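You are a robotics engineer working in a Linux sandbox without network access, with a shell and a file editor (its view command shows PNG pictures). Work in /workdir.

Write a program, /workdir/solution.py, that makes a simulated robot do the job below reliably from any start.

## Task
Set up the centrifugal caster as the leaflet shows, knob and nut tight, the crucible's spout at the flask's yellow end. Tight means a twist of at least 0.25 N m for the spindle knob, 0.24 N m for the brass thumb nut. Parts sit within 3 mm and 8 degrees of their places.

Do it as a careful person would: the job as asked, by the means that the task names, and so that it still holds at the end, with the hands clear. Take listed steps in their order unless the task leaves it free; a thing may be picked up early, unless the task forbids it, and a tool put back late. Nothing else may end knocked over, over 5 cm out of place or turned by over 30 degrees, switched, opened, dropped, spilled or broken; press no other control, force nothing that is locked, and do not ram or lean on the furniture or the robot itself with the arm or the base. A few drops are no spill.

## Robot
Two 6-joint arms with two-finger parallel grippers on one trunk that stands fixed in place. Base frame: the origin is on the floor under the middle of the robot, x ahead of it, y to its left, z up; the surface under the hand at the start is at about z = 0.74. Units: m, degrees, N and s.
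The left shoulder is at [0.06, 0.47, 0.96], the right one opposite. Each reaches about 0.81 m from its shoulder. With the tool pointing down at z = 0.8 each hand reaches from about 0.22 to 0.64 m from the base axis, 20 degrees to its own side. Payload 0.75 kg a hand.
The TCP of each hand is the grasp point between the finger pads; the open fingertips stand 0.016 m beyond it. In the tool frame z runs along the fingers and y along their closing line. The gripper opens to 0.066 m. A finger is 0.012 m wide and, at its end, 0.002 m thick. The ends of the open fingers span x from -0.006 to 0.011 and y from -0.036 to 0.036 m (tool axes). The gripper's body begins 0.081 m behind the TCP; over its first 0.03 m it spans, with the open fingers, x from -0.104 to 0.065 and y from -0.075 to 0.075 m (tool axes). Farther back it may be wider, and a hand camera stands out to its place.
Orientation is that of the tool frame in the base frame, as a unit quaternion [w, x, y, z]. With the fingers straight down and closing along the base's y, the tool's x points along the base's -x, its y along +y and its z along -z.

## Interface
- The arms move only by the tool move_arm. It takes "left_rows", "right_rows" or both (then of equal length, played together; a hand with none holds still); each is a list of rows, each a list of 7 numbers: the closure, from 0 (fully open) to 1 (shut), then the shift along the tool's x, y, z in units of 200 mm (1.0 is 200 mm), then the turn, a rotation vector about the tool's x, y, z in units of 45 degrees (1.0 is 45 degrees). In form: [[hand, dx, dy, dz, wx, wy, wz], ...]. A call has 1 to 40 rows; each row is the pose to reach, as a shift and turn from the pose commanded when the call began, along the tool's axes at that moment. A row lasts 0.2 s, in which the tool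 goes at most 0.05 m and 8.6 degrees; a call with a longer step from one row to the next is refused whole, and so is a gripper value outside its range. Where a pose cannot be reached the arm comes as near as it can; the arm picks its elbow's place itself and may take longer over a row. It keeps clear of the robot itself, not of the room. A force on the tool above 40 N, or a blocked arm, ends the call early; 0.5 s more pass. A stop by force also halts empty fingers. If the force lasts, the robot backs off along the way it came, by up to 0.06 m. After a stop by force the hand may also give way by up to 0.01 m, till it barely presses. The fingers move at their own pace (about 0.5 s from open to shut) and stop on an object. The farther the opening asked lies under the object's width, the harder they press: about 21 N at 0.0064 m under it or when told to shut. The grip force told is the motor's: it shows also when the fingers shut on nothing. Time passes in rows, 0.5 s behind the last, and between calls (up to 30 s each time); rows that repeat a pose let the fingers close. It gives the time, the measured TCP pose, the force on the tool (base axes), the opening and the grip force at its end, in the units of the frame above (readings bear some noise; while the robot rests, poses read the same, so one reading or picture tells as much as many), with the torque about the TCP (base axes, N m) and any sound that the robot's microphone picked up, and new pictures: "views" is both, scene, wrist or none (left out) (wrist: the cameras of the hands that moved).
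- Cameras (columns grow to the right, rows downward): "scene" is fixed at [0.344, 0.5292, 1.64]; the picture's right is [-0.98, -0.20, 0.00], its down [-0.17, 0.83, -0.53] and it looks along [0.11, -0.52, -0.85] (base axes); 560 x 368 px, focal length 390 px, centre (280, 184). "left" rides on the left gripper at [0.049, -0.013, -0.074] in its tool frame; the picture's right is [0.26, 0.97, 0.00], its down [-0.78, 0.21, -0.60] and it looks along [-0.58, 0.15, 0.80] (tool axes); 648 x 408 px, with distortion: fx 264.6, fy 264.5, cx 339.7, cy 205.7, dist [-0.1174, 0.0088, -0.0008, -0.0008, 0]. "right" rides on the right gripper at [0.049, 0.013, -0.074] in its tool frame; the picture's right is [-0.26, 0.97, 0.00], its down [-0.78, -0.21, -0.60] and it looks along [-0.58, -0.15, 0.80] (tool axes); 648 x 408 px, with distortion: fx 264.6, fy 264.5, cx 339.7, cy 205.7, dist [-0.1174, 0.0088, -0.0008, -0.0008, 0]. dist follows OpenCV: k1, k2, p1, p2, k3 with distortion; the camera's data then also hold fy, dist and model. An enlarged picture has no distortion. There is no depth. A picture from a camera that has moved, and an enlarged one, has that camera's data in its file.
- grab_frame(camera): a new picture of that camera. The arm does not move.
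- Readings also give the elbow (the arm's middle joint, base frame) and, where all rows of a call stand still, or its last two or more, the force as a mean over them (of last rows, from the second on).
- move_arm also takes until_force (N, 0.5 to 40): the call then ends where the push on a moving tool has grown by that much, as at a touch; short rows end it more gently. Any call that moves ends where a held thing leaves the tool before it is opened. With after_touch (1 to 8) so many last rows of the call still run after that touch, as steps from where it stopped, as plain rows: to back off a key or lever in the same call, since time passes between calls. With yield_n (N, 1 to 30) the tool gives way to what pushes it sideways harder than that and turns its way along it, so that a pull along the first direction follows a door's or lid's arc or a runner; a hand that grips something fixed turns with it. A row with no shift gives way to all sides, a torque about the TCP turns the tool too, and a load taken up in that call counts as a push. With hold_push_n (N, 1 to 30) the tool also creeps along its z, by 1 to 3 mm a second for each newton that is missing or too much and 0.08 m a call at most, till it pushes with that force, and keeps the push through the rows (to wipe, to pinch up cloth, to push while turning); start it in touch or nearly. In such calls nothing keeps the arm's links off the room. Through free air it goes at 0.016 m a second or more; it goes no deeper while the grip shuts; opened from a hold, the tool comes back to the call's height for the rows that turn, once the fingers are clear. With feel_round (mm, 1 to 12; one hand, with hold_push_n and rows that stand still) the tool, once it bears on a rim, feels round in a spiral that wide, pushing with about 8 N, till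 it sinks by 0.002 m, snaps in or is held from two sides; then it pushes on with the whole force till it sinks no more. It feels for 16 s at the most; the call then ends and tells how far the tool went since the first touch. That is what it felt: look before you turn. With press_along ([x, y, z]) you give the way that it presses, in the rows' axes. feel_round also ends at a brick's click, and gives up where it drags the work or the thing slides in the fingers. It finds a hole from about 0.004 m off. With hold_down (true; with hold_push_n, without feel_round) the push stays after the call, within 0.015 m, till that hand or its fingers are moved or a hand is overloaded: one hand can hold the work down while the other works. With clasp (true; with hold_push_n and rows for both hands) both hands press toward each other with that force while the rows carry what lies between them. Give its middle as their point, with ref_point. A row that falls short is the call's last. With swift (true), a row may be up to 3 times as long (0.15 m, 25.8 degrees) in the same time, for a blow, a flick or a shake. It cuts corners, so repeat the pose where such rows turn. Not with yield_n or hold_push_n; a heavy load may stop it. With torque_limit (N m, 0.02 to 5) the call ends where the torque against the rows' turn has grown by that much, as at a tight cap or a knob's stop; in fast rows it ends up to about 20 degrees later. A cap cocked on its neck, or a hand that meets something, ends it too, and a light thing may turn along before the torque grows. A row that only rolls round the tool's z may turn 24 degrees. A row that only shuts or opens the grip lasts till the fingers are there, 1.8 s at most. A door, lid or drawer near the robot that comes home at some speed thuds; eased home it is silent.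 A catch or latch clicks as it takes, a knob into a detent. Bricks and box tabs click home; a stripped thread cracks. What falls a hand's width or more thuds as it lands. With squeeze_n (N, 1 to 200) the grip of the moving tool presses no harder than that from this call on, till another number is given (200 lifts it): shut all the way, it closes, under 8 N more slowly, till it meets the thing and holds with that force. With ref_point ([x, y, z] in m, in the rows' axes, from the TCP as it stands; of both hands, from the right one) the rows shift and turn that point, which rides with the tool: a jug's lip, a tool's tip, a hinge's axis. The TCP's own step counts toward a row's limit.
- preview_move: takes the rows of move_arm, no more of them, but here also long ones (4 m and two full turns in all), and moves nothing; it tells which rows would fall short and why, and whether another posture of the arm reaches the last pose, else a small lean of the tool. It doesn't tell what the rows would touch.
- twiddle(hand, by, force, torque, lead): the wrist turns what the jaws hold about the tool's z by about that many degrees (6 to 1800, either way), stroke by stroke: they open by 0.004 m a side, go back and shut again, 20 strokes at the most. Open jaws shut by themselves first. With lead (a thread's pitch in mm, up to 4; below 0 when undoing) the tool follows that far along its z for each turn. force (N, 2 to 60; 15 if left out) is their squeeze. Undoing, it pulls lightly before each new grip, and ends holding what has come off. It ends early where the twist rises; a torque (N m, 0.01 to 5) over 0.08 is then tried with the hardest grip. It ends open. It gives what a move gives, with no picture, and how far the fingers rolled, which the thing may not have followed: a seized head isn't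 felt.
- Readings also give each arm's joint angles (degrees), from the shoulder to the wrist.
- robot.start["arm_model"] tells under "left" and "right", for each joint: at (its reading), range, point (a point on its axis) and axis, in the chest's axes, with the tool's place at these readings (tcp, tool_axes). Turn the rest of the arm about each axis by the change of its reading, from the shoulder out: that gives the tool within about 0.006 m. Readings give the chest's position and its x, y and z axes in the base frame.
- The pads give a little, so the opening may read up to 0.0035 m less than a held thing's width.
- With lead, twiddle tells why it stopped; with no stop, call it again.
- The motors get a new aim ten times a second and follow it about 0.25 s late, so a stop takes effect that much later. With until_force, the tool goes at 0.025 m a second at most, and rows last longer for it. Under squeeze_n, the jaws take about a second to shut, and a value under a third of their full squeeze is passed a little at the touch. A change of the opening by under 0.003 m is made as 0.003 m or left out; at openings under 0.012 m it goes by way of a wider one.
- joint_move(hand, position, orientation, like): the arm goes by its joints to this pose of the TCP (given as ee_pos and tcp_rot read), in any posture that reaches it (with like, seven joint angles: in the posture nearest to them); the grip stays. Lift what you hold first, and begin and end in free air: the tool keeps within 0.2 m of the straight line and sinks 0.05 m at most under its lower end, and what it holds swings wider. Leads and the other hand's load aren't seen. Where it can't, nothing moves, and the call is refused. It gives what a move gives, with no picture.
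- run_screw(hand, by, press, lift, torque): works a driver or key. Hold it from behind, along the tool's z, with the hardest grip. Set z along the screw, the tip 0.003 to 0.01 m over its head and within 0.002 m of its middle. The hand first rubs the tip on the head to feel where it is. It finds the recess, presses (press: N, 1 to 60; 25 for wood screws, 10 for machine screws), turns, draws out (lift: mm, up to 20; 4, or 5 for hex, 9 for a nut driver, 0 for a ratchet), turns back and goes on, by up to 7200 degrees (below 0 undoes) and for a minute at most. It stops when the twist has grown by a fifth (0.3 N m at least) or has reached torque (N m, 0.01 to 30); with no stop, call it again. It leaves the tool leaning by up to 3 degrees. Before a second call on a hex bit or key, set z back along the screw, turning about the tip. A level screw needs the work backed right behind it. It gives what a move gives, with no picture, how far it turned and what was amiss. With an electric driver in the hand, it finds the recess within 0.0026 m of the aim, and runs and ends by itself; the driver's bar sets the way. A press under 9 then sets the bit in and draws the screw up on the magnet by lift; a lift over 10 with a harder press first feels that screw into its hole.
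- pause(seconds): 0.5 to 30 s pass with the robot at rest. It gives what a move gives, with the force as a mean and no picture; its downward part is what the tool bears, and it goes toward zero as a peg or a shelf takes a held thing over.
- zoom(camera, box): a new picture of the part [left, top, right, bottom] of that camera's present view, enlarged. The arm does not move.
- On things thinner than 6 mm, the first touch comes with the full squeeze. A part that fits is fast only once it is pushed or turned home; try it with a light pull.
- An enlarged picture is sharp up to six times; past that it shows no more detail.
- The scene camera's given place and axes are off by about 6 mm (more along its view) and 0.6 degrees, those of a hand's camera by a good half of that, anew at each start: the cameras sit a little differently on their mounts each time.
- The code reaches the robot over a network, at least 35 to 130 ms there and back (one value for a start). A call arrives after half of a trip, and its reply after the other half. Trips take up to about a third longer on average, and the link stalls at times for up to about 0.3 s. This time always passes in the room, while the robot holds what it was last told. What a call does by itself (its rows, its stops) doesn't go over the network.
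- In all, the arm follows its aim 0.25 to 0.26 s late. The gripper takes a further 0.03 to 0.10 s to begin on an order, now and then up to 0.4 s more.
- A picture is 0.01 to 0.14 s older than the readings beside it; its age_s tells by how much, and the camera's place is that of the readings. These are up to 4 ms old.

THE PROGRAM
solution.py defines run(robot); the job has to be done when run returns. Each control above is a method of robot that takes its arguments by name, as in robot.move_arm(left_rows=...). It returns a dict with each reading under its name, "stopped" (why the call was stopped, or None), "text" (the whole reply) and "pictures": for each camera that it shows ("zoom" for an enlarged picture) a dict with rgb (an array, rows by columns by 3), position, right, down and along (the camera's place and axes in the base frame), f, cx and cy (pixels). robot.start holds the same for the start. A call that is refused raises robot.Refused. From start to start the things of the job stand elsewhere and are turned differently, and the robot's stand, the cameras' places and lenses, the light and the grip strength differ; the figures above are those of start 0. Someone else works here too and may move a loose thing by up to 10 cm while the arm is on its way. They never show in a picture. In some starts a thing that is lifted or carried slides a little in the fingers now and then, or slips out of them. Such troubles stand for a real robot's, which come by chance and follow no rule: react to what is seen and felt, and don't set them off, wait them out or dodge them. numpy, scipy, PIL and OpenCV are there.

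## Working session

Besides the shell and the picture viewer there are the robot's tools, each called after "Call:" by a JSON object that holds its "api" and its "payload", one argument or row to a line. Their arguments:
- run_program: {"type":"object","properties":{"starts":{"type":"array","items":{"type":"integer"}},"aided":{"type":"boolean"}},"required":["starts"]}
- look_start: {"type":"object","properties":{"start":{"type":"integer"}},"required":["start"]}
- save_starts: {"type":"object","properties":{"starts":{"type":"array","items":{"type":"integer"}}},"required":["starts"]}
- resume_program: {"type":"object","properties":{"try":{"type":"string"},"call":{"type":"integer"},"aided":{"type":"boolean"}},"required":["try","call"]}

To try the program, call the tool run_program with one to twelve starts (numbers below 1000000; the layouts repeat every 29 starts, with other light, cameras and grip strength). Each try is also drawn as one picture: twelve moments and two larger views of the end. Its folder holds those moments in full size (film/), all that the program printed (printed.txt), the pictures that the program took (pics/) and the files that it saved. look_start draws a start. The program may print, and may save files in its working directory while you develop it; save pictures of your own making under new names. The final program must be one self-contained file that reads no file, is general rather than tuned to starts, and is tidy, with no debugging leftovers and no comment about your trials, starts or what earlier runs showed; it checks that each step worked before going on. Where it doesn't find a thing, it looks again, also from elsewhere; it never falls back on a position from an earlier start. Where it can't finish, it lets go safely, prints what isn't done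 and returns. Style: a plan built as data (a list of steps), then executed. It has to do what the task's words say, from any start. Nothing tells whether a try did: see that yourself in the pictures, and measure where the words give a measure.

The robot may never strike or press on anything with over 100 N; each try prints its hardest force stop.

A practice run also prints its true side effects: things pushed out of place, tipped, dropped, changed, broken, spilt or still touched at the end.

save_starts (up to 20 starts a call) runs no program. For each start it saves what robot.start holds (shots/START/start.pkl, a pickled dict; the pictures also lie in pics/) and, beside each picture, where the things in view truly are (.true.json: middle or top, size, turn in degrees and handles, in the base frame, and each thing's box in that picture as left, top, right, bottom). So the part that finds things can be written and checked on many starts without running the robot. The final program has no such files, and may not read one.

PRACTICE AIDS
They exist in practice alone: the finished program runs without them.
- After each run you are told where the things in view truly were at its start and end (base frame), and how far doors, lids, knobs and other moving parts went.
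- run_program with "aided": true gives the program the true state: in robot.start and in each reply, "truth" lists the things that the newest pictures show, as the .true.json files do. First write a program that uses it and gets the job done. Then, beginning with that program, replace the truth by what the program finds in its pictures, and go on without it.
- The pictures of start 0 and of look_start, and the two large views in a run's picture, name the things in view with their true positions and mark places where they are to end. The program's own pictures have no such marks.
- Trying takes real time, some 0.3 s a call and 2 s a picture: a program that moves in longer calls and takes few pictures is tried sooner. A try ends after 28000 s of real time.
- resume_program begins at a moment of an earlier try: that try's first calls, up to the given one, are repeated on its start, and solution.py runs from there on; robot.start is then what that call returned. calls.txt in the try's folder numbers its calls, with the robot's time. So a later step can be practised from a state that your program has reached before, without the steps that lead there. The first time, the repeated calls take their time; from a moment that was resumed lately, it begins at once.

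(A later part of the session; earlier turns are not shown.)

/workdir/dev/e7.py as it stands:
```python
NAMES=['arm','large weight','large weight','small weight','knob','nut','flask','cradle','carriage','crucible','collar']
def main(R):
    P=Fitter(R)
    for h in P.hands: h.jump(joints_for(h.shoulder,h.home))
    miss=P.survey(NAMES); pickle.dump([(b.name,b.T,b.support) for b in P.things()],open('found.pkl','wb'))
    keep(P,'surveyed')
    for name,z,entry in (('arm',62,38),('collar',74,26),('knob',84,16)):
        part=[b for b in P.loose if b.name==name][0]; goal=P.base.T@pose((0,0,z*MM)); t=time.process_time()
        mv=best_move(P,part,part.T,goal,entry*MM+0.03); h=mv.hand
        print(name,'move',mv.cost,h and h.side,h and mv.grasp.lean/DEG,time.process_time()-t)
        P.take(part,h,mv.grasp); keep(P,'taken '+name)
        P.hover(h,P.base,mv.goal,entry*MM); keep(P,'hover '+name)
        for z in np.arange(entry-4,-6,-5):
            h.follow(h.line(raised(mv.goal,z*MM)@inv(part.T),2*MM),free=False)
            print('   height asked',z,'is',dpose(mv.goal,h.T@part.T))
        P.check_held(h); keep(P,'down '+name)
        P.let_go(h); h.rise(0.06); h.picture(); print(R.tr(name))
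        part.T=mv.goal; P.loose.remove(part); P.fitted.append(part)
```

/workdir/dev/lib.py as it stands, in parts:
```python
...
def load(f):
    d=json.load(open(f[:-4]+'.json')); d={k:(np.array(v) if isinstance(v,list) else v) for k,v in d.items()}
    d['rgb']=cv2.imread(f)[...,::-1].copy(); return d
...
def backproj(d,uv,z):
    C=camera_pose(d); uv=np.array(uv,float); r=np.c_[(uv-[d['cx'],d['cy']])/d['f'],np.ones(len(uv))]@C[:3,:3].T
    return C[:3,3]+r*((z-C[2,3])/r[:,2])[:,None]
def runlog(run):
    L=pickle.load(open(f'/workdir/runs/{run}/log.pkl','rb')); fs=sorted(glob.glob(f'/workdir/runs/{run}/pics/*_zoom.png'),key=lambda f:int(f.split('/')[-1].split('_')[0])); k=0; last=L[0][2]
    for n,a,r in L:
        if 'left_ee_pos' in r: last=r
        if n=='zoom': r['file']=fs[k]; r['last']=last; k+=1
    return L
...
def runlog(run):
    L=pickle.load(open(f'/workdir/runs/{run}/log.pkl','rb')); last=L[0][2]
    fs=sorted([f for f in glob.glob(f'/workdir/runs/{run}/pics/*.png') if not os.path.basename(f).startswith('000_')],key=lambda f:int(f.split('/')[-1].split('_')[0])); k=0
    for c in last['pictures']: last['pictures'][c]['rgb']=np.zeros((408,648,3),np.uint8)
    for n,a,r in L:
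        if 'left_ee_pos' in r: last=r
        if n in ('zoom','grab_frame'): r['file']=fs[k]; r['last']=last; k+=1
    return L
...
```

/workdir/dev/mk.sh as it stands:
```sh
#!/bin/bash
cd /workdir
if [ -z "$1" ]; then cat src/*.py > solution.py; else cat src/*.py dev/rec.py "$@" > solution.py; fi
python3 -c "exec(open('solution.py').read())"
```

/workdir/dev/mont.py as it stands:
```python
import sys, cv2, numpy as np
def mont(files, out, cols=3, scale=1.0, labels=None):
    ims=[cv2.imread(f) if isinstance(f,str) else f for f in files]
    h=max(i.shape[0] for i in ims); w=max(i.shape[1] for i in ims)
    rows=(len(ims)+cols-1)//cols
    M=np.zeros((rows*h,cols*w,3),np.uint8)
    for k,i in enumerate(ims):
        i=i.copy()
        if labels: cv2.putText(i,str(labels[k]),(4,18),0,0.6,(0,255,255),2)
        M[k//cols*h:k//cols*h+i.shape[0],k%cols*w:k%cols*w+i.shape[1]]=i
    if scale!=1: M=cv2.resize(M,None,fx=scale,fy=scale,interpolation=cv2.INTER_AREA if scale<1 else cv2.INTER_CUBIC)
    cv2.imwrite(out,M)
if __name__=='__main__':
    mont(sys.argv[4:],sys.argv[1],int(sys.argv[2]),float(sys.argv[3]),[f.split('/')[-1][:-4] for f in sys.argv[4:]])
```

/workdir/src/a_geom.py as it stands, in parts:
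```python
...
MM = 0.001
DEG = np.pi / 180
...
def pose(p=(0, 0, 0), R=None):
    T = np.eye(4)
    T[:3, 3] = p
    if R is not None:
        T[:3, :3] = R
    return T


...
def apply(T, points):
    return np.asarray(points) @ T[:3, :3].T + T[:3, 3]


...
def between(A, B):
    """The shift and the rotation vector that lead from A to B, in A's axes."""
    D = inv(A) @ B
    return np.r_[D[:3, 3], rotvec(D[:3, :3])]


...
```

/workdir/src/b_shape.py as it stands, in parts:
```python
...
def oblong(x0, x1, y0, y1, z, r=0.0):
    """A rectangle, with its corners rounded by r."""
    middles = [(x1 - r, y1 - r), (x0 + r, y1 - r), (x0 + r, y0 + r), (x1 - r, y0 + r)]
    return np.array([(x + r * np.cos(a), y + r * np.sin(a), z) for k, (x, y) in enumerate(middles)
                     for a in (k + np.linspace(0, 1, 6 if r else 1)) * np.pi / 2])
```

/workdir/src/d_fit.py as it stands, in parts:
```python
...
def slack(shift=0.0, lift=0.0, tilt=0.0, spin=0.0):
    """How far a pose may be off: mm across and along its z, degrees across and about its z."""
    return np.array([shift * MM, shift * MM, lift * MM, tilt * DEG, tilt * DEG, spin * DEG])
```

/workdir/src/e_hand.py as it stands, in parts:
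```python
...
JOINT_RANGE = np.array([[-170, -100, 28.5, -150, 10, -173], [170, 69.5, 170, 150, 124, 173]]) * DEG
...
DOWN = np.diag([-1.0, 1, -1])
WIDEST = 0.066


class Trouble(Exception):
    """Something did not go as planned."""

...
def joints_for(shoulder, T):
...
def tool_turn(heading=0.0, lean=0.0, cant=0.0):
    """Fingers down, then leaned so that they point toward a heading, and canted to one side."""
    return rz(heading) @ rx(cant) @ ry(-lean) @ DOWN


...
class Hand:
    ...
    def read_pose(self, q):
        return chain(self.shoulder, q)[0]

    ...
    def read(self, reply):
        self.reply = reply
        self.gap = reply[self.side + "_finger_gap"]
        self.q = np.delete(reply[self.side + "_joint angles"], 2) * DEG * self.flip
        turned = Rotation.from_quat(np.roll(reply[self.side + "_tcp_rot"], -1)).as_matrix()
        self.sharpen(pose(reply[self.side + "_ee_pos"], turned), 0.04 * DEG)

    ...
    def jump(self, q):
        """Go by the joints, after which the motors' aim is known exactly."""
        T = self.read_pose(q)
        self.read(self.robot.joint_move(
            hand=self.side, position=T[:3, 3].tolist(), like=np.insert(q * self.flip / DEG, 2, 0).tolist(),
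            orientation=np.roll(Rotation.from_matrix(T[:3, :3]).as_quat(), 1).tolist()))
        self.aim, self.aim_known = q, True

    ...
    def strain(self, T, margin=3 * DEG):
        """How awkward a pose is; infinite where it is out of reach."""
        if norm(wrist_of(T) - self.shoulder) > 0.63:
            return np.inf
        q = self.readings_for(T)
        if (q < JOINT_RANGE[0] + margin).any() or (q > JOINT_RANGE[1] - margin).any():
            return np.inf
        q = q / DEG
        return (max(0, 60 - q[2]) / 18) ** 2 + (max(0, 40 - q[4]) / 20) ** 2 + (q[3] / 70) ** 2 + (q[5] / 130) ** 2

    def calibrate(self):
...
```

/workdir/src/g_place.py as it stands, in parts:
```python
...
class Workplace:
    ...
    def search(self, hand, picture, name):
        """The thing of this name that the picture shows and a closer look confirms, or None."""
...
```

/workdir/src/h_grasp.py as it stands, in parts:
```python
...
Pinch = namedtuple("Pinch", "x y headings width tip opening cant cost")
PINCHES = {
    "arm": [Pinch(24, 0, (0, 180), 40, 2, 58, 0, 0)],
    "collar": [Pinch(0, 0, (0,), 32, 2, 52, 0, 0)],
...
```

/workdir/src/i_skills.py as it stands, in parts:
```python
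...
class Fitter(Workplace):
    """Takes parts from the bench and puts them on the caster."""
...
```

View /workdir/dev/a.png

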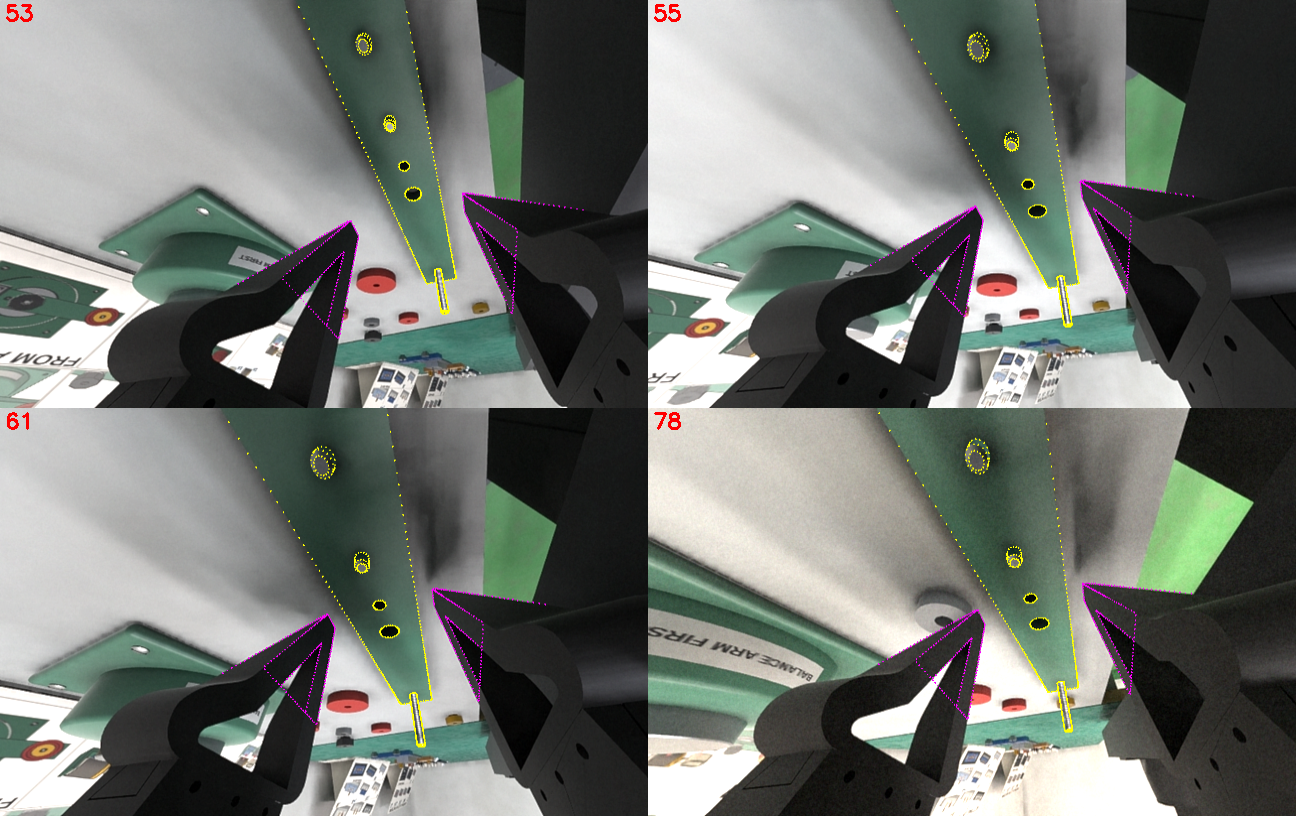

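```bash
cd /workdir/dev && python3 -c "
from lib import *
L=runlog('014_start4')
for c in (54,56,62): print([l for l in L[c][2]['text'].split('\n') if not l.startswith(('left_','chest'))])
d=load('/workdir/shots/4/pics/000_scene.png'); cv2.imwrite('a.png',cv2.resize(np.clip(d['rgb'][...,::-1]*2.0,0,255).astype(np.uint8),None,fx=2,fy=2,interpolation=cv2.INTER_CUBIC))
"; ls ../runs/014_start5/film
```

```text
['time: 89.6', 'right_ee_pos: [0.2429, -0.0295, 0.7809]', 'right_tcp_rot: [0.109, -0.66, 0.738, 0.089]', 'right_wrist_force: [0.8, 1.4, -0.9]', 'right_ft_torque: [-0.02, 0.06, -0.02]', 'right_finger_gap: 0.058', 'right_gripper_force: 0.1', 'right_joint angles: [65.7, 31.9, 0.0, 102.6, 8.3, 30.1, -24.7]', 'right_elbow: [0.146, -0.2791, 1.183]', "right joints allow a turn about the tool's z of: [200.0, -150.0]"]
['time: 90.9', 'right_ee_pos: [0.2423, -0.0289, 0.7707]', 'right_tcp_rot: [0.109, -0.66, 0.738, 0.091]', 'right_wrist_force: [-1.0, 0.3, 3.2]', 'right_ft_torque: [-0.22, 0.05, 0.08]', 'right_finger_gap: 0.058', 'right_gripper_force: 0.0', 'right_joint angles: [65.7, 33.3, 0.0, 102.6, 9.2, 28.7, -25.5]', 'right_elbow: [0.1479, -0.2739, 1.1781]', "right hand out of reach, approached as far as the arm can: row 2 (row 2: the arm would meet the robot's body; short by 0.008 m and 0.0 degrees)", "right joints allow a turn about the tool's z of: [120.0, 0.0]"]
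['time: 95.3', 'right_ee_pos: [0.2423, -0.0295, 0.7698]', 'right_tcp_rot: [0.109, -0.661, 0.737, 0.091]', 'right_wrist_force: [0.1, 0.7, 2.2]', 'right_ft_torque: [-0.16, 0.09, 0.04]', 'right_finger_gap: 0.058', 'right_gripper_force: 0.0', 'right_joint angles: [65.7, 33.4, 0.0, 102.8, 9.3, 28.5, -25.6]', 'right_elbow: [0.1479, -0.2739, 1.1781]', "right hand out of reach, approached as far as the arm can: row 1 (row 1: the arm would meet the robot's body; short by 0.011 m and 1.0 degrees)", "right joints allow a turn about the tool's z of: [120.0, 0.0]"]
00_0s.png
01_13s.png
02_18s.png
03_30s.png
04_47s.png
05_55s.png
06_70s.png
07_77s.png
08_95s.png
09_107s.png
10_114s.png
11_125s.png
```

View /workdir/dev/a.png

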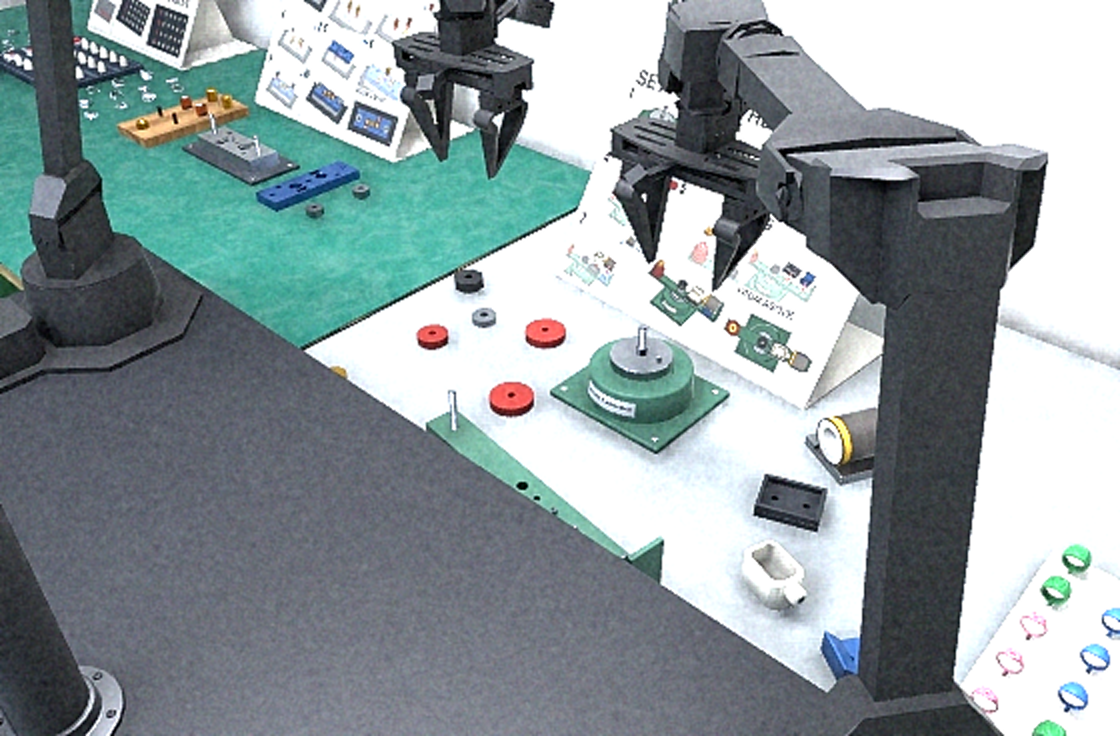

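View /workdir/runs/014_start5/film.png

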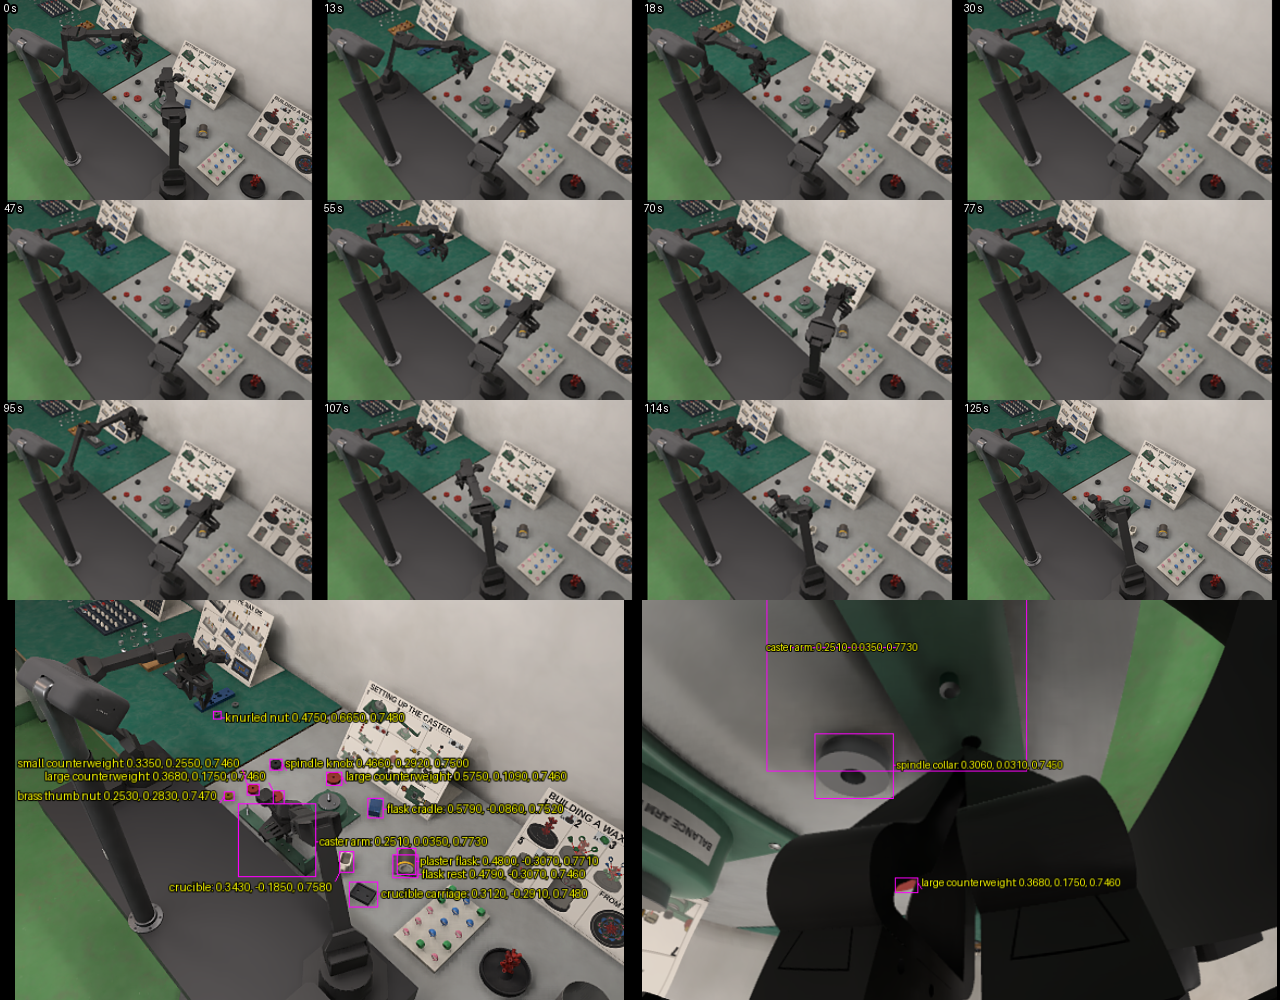

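```bash
cd /workdir && cat > dev/e8.py <<'EOF'
import re
def main(R):
    P=Fitter(R)
    for h in P.hands: h.jump(joints_for(h.shoulder,h.home))
    h=P.hands[1]; res=[]
    for hd,ln in [(90,0),(90,10),(90,20),(90,30),(90,40),(270,0),(270,-20),(60,0),(60,20),(30,0),(30,20),(0,0),(0,20),(0,40),(120,20),(180,0)]:
        y=-0.05
        S=pose((0.36,y,0.88),tool_turn(hd*DEG,ln*DEG)); q=joints_for(h.shoulder,S)
        try: h.jump(q)
        except Exception as e: print(hd,ln,'nojump',q/DEG,e); continue
        for z in (0.80,0.78,0.77,0.76,0.75):
            xs=np.linspace(0.36,0.17,39)
            Ts=[pose((x,y,z),S[:3,:3]) for x in xs]
            rows=[np.r_[0.1,between(S,T)/slack(200,200,45,45)].tolist() for T in Ts]
            r=R.preview_move(right_rows=rows); print(hd,ln,z,r['text'][:400].replace('\n',' | '))
EOF
dev/mk.sh dev/e8.py
```

```text
(no output)
```

Call:
{"api": "run_program", "payload": {
  "starts": [10],
  "aided": true
}}

```text
start 10: the program ran to its end; ended at 38 s after 98 calls; force stops 0; side effects: none; picture: runs/015_start10/film.png
truly, at the start (base frame, m): caster arm middle [0.506, -0.059, 0.773], turned 172.0 degrees; spindle collar middle [0.41, 0.105, 0.745], turned 72.0 degrees; large counterweight middle [0.387, 0.207, 0.746], turned -103.0 degrees; large counterweight middle [0.627, 0.355, 0.746], turned 32.0 degrees; small counterweight middle [0.642, 0.212, 0.746], turned -53.0 degrees; crucible carriage middle [0.669, -0.221, 0.748], turned 143.0 degrees; crucible middle [0.447, -0.271, 0.758], turned 85.0 degrees; flask cradle middle [0.392, -0.181, 0.752], turned 30.0 degrees; plaster flask middle [0.565, -0.225, 0.771], turned -70.0 degrees; spindle knob middle [0.553, 0.2, 0.75], turned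 -77.0 degrees; brass thumb nut middle [0.392, 0.328, 0.747], turned 77.0 degrees
truly, at the end (base frame, m): caster arm middle [0.506, -0.059, 0.773], turned 172.0 degrees; spindle collar middle [0.41, 0.105, 0.745], turned 72.0 degrees; large counterweight middle [0.387, 0.207, 0.746], turned -103.0 degrees; large counterweight middle [0.627, 0.355, 0.746], turned 32.0 degrees; small counterweight middle [0.642, 0.212, 0.746], turned -53.0 degrees; crucible carriage middle [0.669, -0.221, 0.748], turned 143.0 degrees; crucible middle [0.447, -0.271, 0.758], turned 85.0 degrees; flask cradle middle [0.392, -0.181, 0.752], turned 30.0 degrees; plaster flask middle [0.565, -0.225, 0.771], turned -70.0 degrees; spindle knob middle [0.553, 0.2, 0.75], turned -77.0 degrees; brass thumb nut middle [0.392, 0.328, 0.747], turned 77.0 degrees; flask rest middle [0.565, -0.224, 0.746], turned -70.0 degrees; pink wax ring middle [0.45, -0.415, 0.765], turned 0.0 degrees; pink wax ring middle [0.5, -0.415, 0.765], turned 0.0 degrees; blue wax ring middle [0.5, -0.465, 0.764], turned 0.0 degrees
```

```bash
cd /workdir && head -7 runs/015_start10/log.txt
```

```text
90 0 0.8 right hand would fall short: row 27, 28, 29, 30, 31, 32, 33, 34, 35, 36, 37, 38, 39 (row 27: the arm would meet the robot's body; short by 0.005 m and 0.0 degrees; no clear posture reaches the last pose from here)
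90 0 0.78 right hand would fall short: row 27, 28, 29, 30, 31, 32, 33, 34, 35, 36, 37, 38, 39 (row 27: the arm would meet the robot's body; short by 0.007 m and 0.0 degrees; no clear posture reaches the last pose from here)
90 0 0.77 right hand would fall short: row 26, 27, 28, 29, 30, 31, 32, 33, 34, 35, 36, 37, 38, 39 (row 26: the arm would meet the robot's body; short by 0.003 m and 0.0 degrees; no clear posture reaches the last pose from here)
90 0 0.76 right hand would fall short: row 24, 25, 26, 27, 28, 29, 30, 31, 32, 33, 34, 35, 36, 37, 38, 39 (row 24: the arm would meet the robot's body; short by 0.008 m and 0.0 degrees; no clear posture reaches the last pose from here)
90 0 0.75 right hand would fall short: row 23, 24, 25, 26, 27, 28, 29, 30, 31, 32, 33, 34, 35, 36, 37, 38, 39 (row 23: the arm would meet the robot's body; short by 0.003 m and 0.0 degrees; no clear posture reaches the last pose from here)
90 10 0.8 right hand would fall short: row 27, 28, 29, 30, 31, 32, 33, 34, 35, 36, 37, 38, 39 (row 27: the arm would meet the robot's body; short by 0.005 m and 0.0 degrees; no clear posture reaches the last pose from here)
90 10 0.78 right hand would fall short: row 26, 27, 28, 29, 30, 31, 32, 33, 34, 35, 36, 37, 38, 39 (row 26: the arm would meet the robot's body; short by 0.003 m and 0.0 degrees; no clear posture reaches the last pose from here)
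```

```bash
cd /workdir/dev && python3 -c "
import re,collections
D=collections.OrderedDict()
for l in open('../runs/015_start10/log.txt'):
    p=l.split(); m=re.search(r'\(row (\d+): ([^;]*); short by ([\d.]+)',l)
    D.setdefault((p[0],p[1]),[]).append(f'{p[2]}:{0.36-(int(m[1])-1)*.005:.3f}'+('' if 'body' in m[2] else '['+m[2][:20]+']') if m else l[:60])
for k,v in D.items(): print(k,*v)
"; python3 -c "
from lib import *
d=load('/workdir/shots/4/pics/000_scene.png')
for z in (0.82,0.833,0.85): print(backproj(d,np.array([[303,349],[560,512],[830,690],[135,243]])/2,z)[:,:2].ravel())
"
```

```text
('90', '0') 0.8:0.230 0.78:0.230 0.77:0.235 0.76:0.245 0.75:0.250
('90', '10') 0.8:0.230 0.78:0.235 0.77:0.235 0.76:0.250 0.75:0.250
('90', '20') 0.8:0.230 0.78:0.235 0.77:0.245 0.76:0.250 0.75:0.250
('90', '30') 0.8:0.230 0.78:0.245 0.77:0.250 0.76:0.250 0.75:0.250
('90', '40') 0.8:0.230 0.78:0.250 0.77:0.250 0.76:0.250 0.75:0.250
('270', '0') 0.8:0.230 0.78:0.230 0.77:0.235 0.76:0.250 0.75:0.250
('270', '-20') 0.8:0.230 0.78:0.235 0.77:0.250 0.76:0.250 0.75:0.250
('60', '0') 0.8:0.230 0.78:0.240 0.77:0.235 0.76:0.245 0.75:0.245
('60', '20') 0.8:0.245 0.78:0.245 0.77:0.255 0.76:0.260 0.75:0.260
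('30', '0') 0.8:0.215 0.78:0.225 0.77:0.225 0.76:0.230 0.75:0.235
('30', '20') 0.8:0.235 0.78:0.255 0.77:0.255 0.76:0.255 0.75:0.255
('0', '0') 0.8:0.190 0.78:0.200 0.77:0.200 0.76:0.230 0.75:0.235
('0', '20') 0.8:0.215 0.78:0.260 0.77:0.260 0.76:0.260 0.75:0.260
('0', '40') 0.8:0.275 0.78:0.275 0.77:0.275 0.76:0.275 0.75:0.295
('120', '20') 0.8:0.225 0.78:0.225 0.77:0.225 0.76:0.230 0.75:0.235
('180', '0') 0.8:0.195 0.78:0.200 0.77:0.200 0.76:0.200 0.75:0.210
[ 0.2036  0.2933  0.2082 -0.0982  0.2061 -0.3755  0.1983  0.6706]
[ 0.1937  0.2758  0.1983 -0.1074  0.1963 -0.3788  0.1886  0.6452]
[ 0.1809  0.253   0.1853 -0.1194  0.1834 -0.3832  0.1759  0.6119]
```

```bash
cd /workdir && python3 - <<'EOF'
import re
s=open('src/e_hand.py').read()
s=s.replace('''WIDEST = 0.066
''','''WIDEST = 0.066
TRUNK_FRONT, TRUNK_TOP = 0.178, 0.847
OUTERMOST = np.vstack([oblong(-15, 15, -75, 75, -81), oblong(0, 59, -25, 25, -80), oblong(-24, 24, -56, 56, -45),
                       oblong(-104, 30, -25, 25, -105), oblong(-30, 30, -25, 25, -150)]) * MM
''')
s=s.replace('''        if (q < JOINT_RANGE[0] + margin).any() or (q > JOINT_RANGE[1] - margin).any():
            return np.inf
        q = q / DEG
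        return (max(0, 60 - q[2]) / 18) ** 2 + (max(0, 40 - q[4]) / 20) ** 2 + (q[3] / 70) ** 2 + (q[5] / 130) ** 2
''','''        room = self.trunk_room(q)
        if (q < JOINT_RANGE[0] + margin).any() or (q > JOINT_RANGE[1] - margin).any() or room < 4 * MM:
            return np.inf
        q = q / DEG
        return (max(0, 60 - q[2]) / 18) ** 2 + (max(0, 40 - q[4]) / 20) ** 2 + (q[3] / 70) ** 2 + (q[5] / 130) ** 2 \\
            + max(0, 2 - room / 0.008) ** 2

    def trunk_room(self, q):
        x, _, z = apply(self.read_pose(q), OUTERMOST).T
        return np.maximum(x - TRUNK_FRONT, z - TRUNK_TOP).min()
''')
open('src/e_hand.py','w').write(s)
s=open('src/h_grasp.py').read()
s=s.replace('Pinch(24, 0, (0, 180), 40, 2, 58, 0, 0)','Pinch(24, 0, (0, 180), 40, 1, 54, 8, 0)')
open('src/h_grasp.py','w').write(s)
EOF
dev/mk.sh dev/e7.py
```

```text
(no output)
```

Call:
{"api": "run_program", "payload": {
  "starts": [4,18,12],
  "aided": true
}}

```text
start 4: the program ran to its end; ended at 220 s after 144 calls; force stops 0; side effects: none; picture: runs/016_start4/film.png
truly, at the start (base frame, m): caster arm middle [0.244, -0.024, 0.773], turned -98.0 degrees; spindle collar middle [0.446, 0.256, 0.745], turned -66.0 degrees; large counterweight middle [0.471, 0.171, 0.746], turned -82.0 degrees; large counterweight middle [0.347, 0.107, 0.746], turned 145.0 degrees; small counterweight middle [0.37, 0.271, 0.746], turned -114.0 degrees; crucible carriage middle [0.414, -0.223, 0.748], turned 111.0 degrees; crucible middle [0.307, -0.272, 0.758], turned -110.0 degrees; flask cradle middle [0.292, -0.368, 0.752], turned -126.0 degrees; plaster flask middle [0.523, -0.23, 0.771], turned -119.0 degrees; spindle knob middle [0.487, 0.329, 0.75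], turned 119.0 degrees; brass thumb nut middle [0.232, 0.291, 0.747], turned -29.0 degrees; flask rest middle [0.524, -0.229, 0.746], turned -119.0 degrees; leaflet middle [0.671, 0.051, 0.873], turned -94.0 degrees; pink wax ring middle [0.35, -0.465, 0.765], turned 0.0 degrees; pink wax ring middle [0.3, -0.465, 0.765], turned 0.0 degrees; pink wax ring middle [0.4, -0.465, 0.765], turned 0.0 degrees
truly, at the end (base frame, m): caster arm middle [0.455, -0.011, 0.835], turned -90.0 degrees; spindle collar middle [0.456, 0.005, 0.819], turned -157.0 degrees; large counterweight middle [0.471, 0.171, 0.746], turned -82.0 degrees; large counterweight middle [0.347, 0.107, 0.746], turned 145.0 degrees; small counterweight middle [0.37, 0.271, 0.746], turned -114.0 degrees; crucible carriage middle [0.414, -0.223, 0.748], turned 111.0 degrees; crucible middle [0.307, -0.272, 0.758], turned -110.0 degrees; flask cradle middle [0.292, -0.368, 0.752], turned -126.0 degrees; plaster flask middle [0.523, -0.23, 0.771], turned -119.0 degrees; spindle knob middle [0.455, 0.005, 0.843], turned 3.0 degrees; leaflet middle [0.671, 0.051, 0.873], turned -94.0 degrees; flask rest middle [0.524, -0.229, 0.746], turned -119.0 degrees; pink wax ring middle [0.3, -0.465, 0.765], turned 0.0 degrees; pink wax ring middle [0.35, -0.465, 0.765], turned 0.0 degrees; green wax ring middle [0.3, -0.515, 0.764], turned 0.0 degrees; blue wax ring middle [0.35, -0.515, 0.764], turned 0.0 degrees

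start 18: the program ran to its end; ended at 111 s after 70 calls; force stops 1, the hardest at 41 N; side effects: caster arm is still touched; picture: runs/016_start18/film.png
truly, at the start (base frame, m): caster arm middle [0.394, -0.146, 0.773], turned 8.0 degrees; spindle collar middle [0.435, 0.144, 0.745], turned 172.0 degrees; large counterweight middle [0.344, 0.125, 0.746], turned 15.0 degrees; large counterweight middle [0.279, -0.015, 0.746], turned -146.0 degrees; small counterweight middle [0.461, 0.203, 0.746], turned -5.0 degrees; crucible carriage middle [0.476, -0.379, 0.748], turned 155.0 degrees; crucible middle [0.37, -0.281, 0.758], turned -134.0 degrees; flask cradle middle [0.285, -0.319, 0.752], turned 77.0 degrees; plaster flask middle [0.52, -0.273, 0.771], turned -94.0 degrees; spindle knob middle [0.374, 0.282, 0.75], turned 77.0 degrees; brass thumb nut middle [0.26, 0.225, 0.747], turned -46.0 degrees; flask rest middle [0.52, -0.272, 0.746], turned -94.0 degrees; pink wax ring middle [0.35, -0.465, 0.765], turned 0.0 degrees; pink wax ring middle [0.4, -0.465, 0.765], turned 0.0 degrees; green wax ring middle [0.45, -0.465, 0.764], turned 0.0 degrees; pink wax ring middle [0.3, -0.465, 0.765], turned 0.0 degrees
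truly, at the end (base frame, m): caster arm middle [0.455, -0.005, 0.845], turned -95.0 degrees; spindle collar middle [0.435, 0.144, 0.745], turned 172.0 degrees; large counterweight middle [0.344, 0.125, 0.746], turned 15.0 degrees; large counterweight middle [0.279, -0.015, 0.746], turned -146.0 degrees; small counterweight middle [0.461, 0.203, 0.746], turned -5.0 degrees; crucible carriage middle [0.476, -0.379, 0.748], turned 155.0 degrees; crucible middle [0.37, -0.281, 0.758], turned -134.0 degrees; flask cradle middle [0.285, -0.319, 0.752], turned 77.0 degrees; plaster flask middle [0.52, -0.273, 0.771], turned -94.0 degrees; spindle knob middle [0.374, 0.282, 0.75], turned 77.0 degrees; brass thumb nut middle [0.26, 0.225, 0.747], turned -46.0 degrees; pink wax ring middle [0.3, -0.465, 0.765], turned 0.0 degrees; leaflet middle [0.744, 0.059, 0.873], turned -91.0 degrees; pink wax ring middle [0.35, -0.465, 0.765], turned 0.0 degrees; green wax ring middle [0.3, -0.515, 0.764], turned 0.0 degrees; blue wax ring middle [0.35, -0.515, 0.764], turned 0.0 degrees
Traceback (most recent call last):
  File "solution.py", line 677, in follow
    self.send(aims + [aims[-1], np.clip(path[-1] - self.lag(path[-1], 0), *JOINT_RANGE)])
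    ~~~~~~~~~^^^^^^^^^^^^^^^^^^^^^^^^^^^^^^^^^^^^^^^^^^^^^^^^^^^^^^^^^^^^^^^^^^^^^^^^^^^^
  File "solution.py", line 655, in send
    raise Trouble(f"the {self.side} arm stopped: {self.reply['stopped']}")
<run_path>.Trouble: the left arm stopped: stopped in row 5 (left hand): the force on the tool passed its limit at 41 N (the readings are from after the stop); the commanded pose is now the measured one

start 12: the program ran to its end; ended at 63 s after 46 calls; force stops 0; side effects: none; picture: runs/016_start12/film.png
truly, at the start (base frame, m): caster arm middle [0.28, 0.078, 0.773], turned -92.0 degrees; spindle collar middle [0.383, 0.184, 0.745], turned -31.0 degrees; large counterweight middle [0.369, 0.303, 0.746], turned -43.0 degrees; large counterweight middle [0.567, 0.249, 0.746], turned 110.0 degrees; small counterweight middle [0.6, 0.16, 0.746], turned 140.0 degrees; crucible carriage middle [0.559, -0.095, 0.748], turned -94.0 degrees; crucible middle [0.342, -0.152, 0.758], turned -128.0 degrees; flask cradle middle [0.479, -0.308, 0.752], turned -176.0 degrees; plaster flask middle [0.442, -0.158, 0.771], turned -94.0 degrees; spindle knob middle [0.496, 0.333, 0.75], turned -168.0 degrees; brass thumb nut middle [0.286, 0.292, 0.747], turned -150.0 degrees; flask rest middle [0.442, -0.157, 0.746], turned -94.0 degrees; pink wax ring middle [0.35, -0.415, 0.765], turned 0.0 degrees; pink wax ring middle [0.4, -0.415, 0.765], turned 0.0 degrees; pink wax ring middle [0.45, -0.415, 0.765], turned 0.0 degrees
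truly, at the end (base frame, m): caster arm middle [0.315, 0.071, 0.773], turned -91.0 degrees; spindle collar middle [0.383, 0.184, 0.745], turned -31.0 degrees; large counterweight middle [0.369, 0.303, 0.746], turned -43.0 degrees; large counterweight middle [0.567, 0.249, 0.746], turned 110.0 degrees; small counterweight middle [0.6, 0.16, 0.746], turned 140.0 degrees; crucible carriage middle [0.559, -0.095, 0.748], turned -94.0 degrees; crucible middle [0.342, -0.152, 0.758], turned -128.0 degrees; flask cradle middle [0.479, -0.308, 0.752], turned -176.0 degrees; plaster flask middle [0.442, -0.158, 0.771], turned -94.0 degrees; spindle knob middle [0.496, 0.333, 0.75], turned -168.0 degrees; brass thumb nut middle [0.286, 0.292, 0.747], turned -150.0 degrees; flask rest middle [0.442, -0.157, 0.746], turned -94.0 degrees; pink wax ring middle [0.35, -0.415, 0.765], turned 0.0 degrees; green wax ring middle [0.35, -0.465, 0.764], turned 0.0 degrees; pink wax ring middle [0.35, -0.515, 0.765], turned 0.0 degrees; pink wax ring middle [0.4, -0.415, 0.765], turned 0.0 degrees
Traceback (most recent call last):
  File "solution.py", line 677, in follow
    self.send(aims + [aims[-1], np.clip(path[-1] - self.lag(path[-1], 0), *JOINT_RANGE)])
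    ~~~~~~~~~^^^^^^^^^^^^^^^^^^^^^^^^^^^^^^^^^^^^^^^^^^^^^^^^^^^^^^^^^^^^^^^^^^^^^^^^^^^^
  File "solution.py", line 655, in send
    raise Trouble(f"the {self.side} arm stopped: {self.reply['stopped']}")
<run_path>.Trouble: the left arm stopped: stopped in row 6 (left hand): the held thing left the tool; the commanded pose is now the measured one
```

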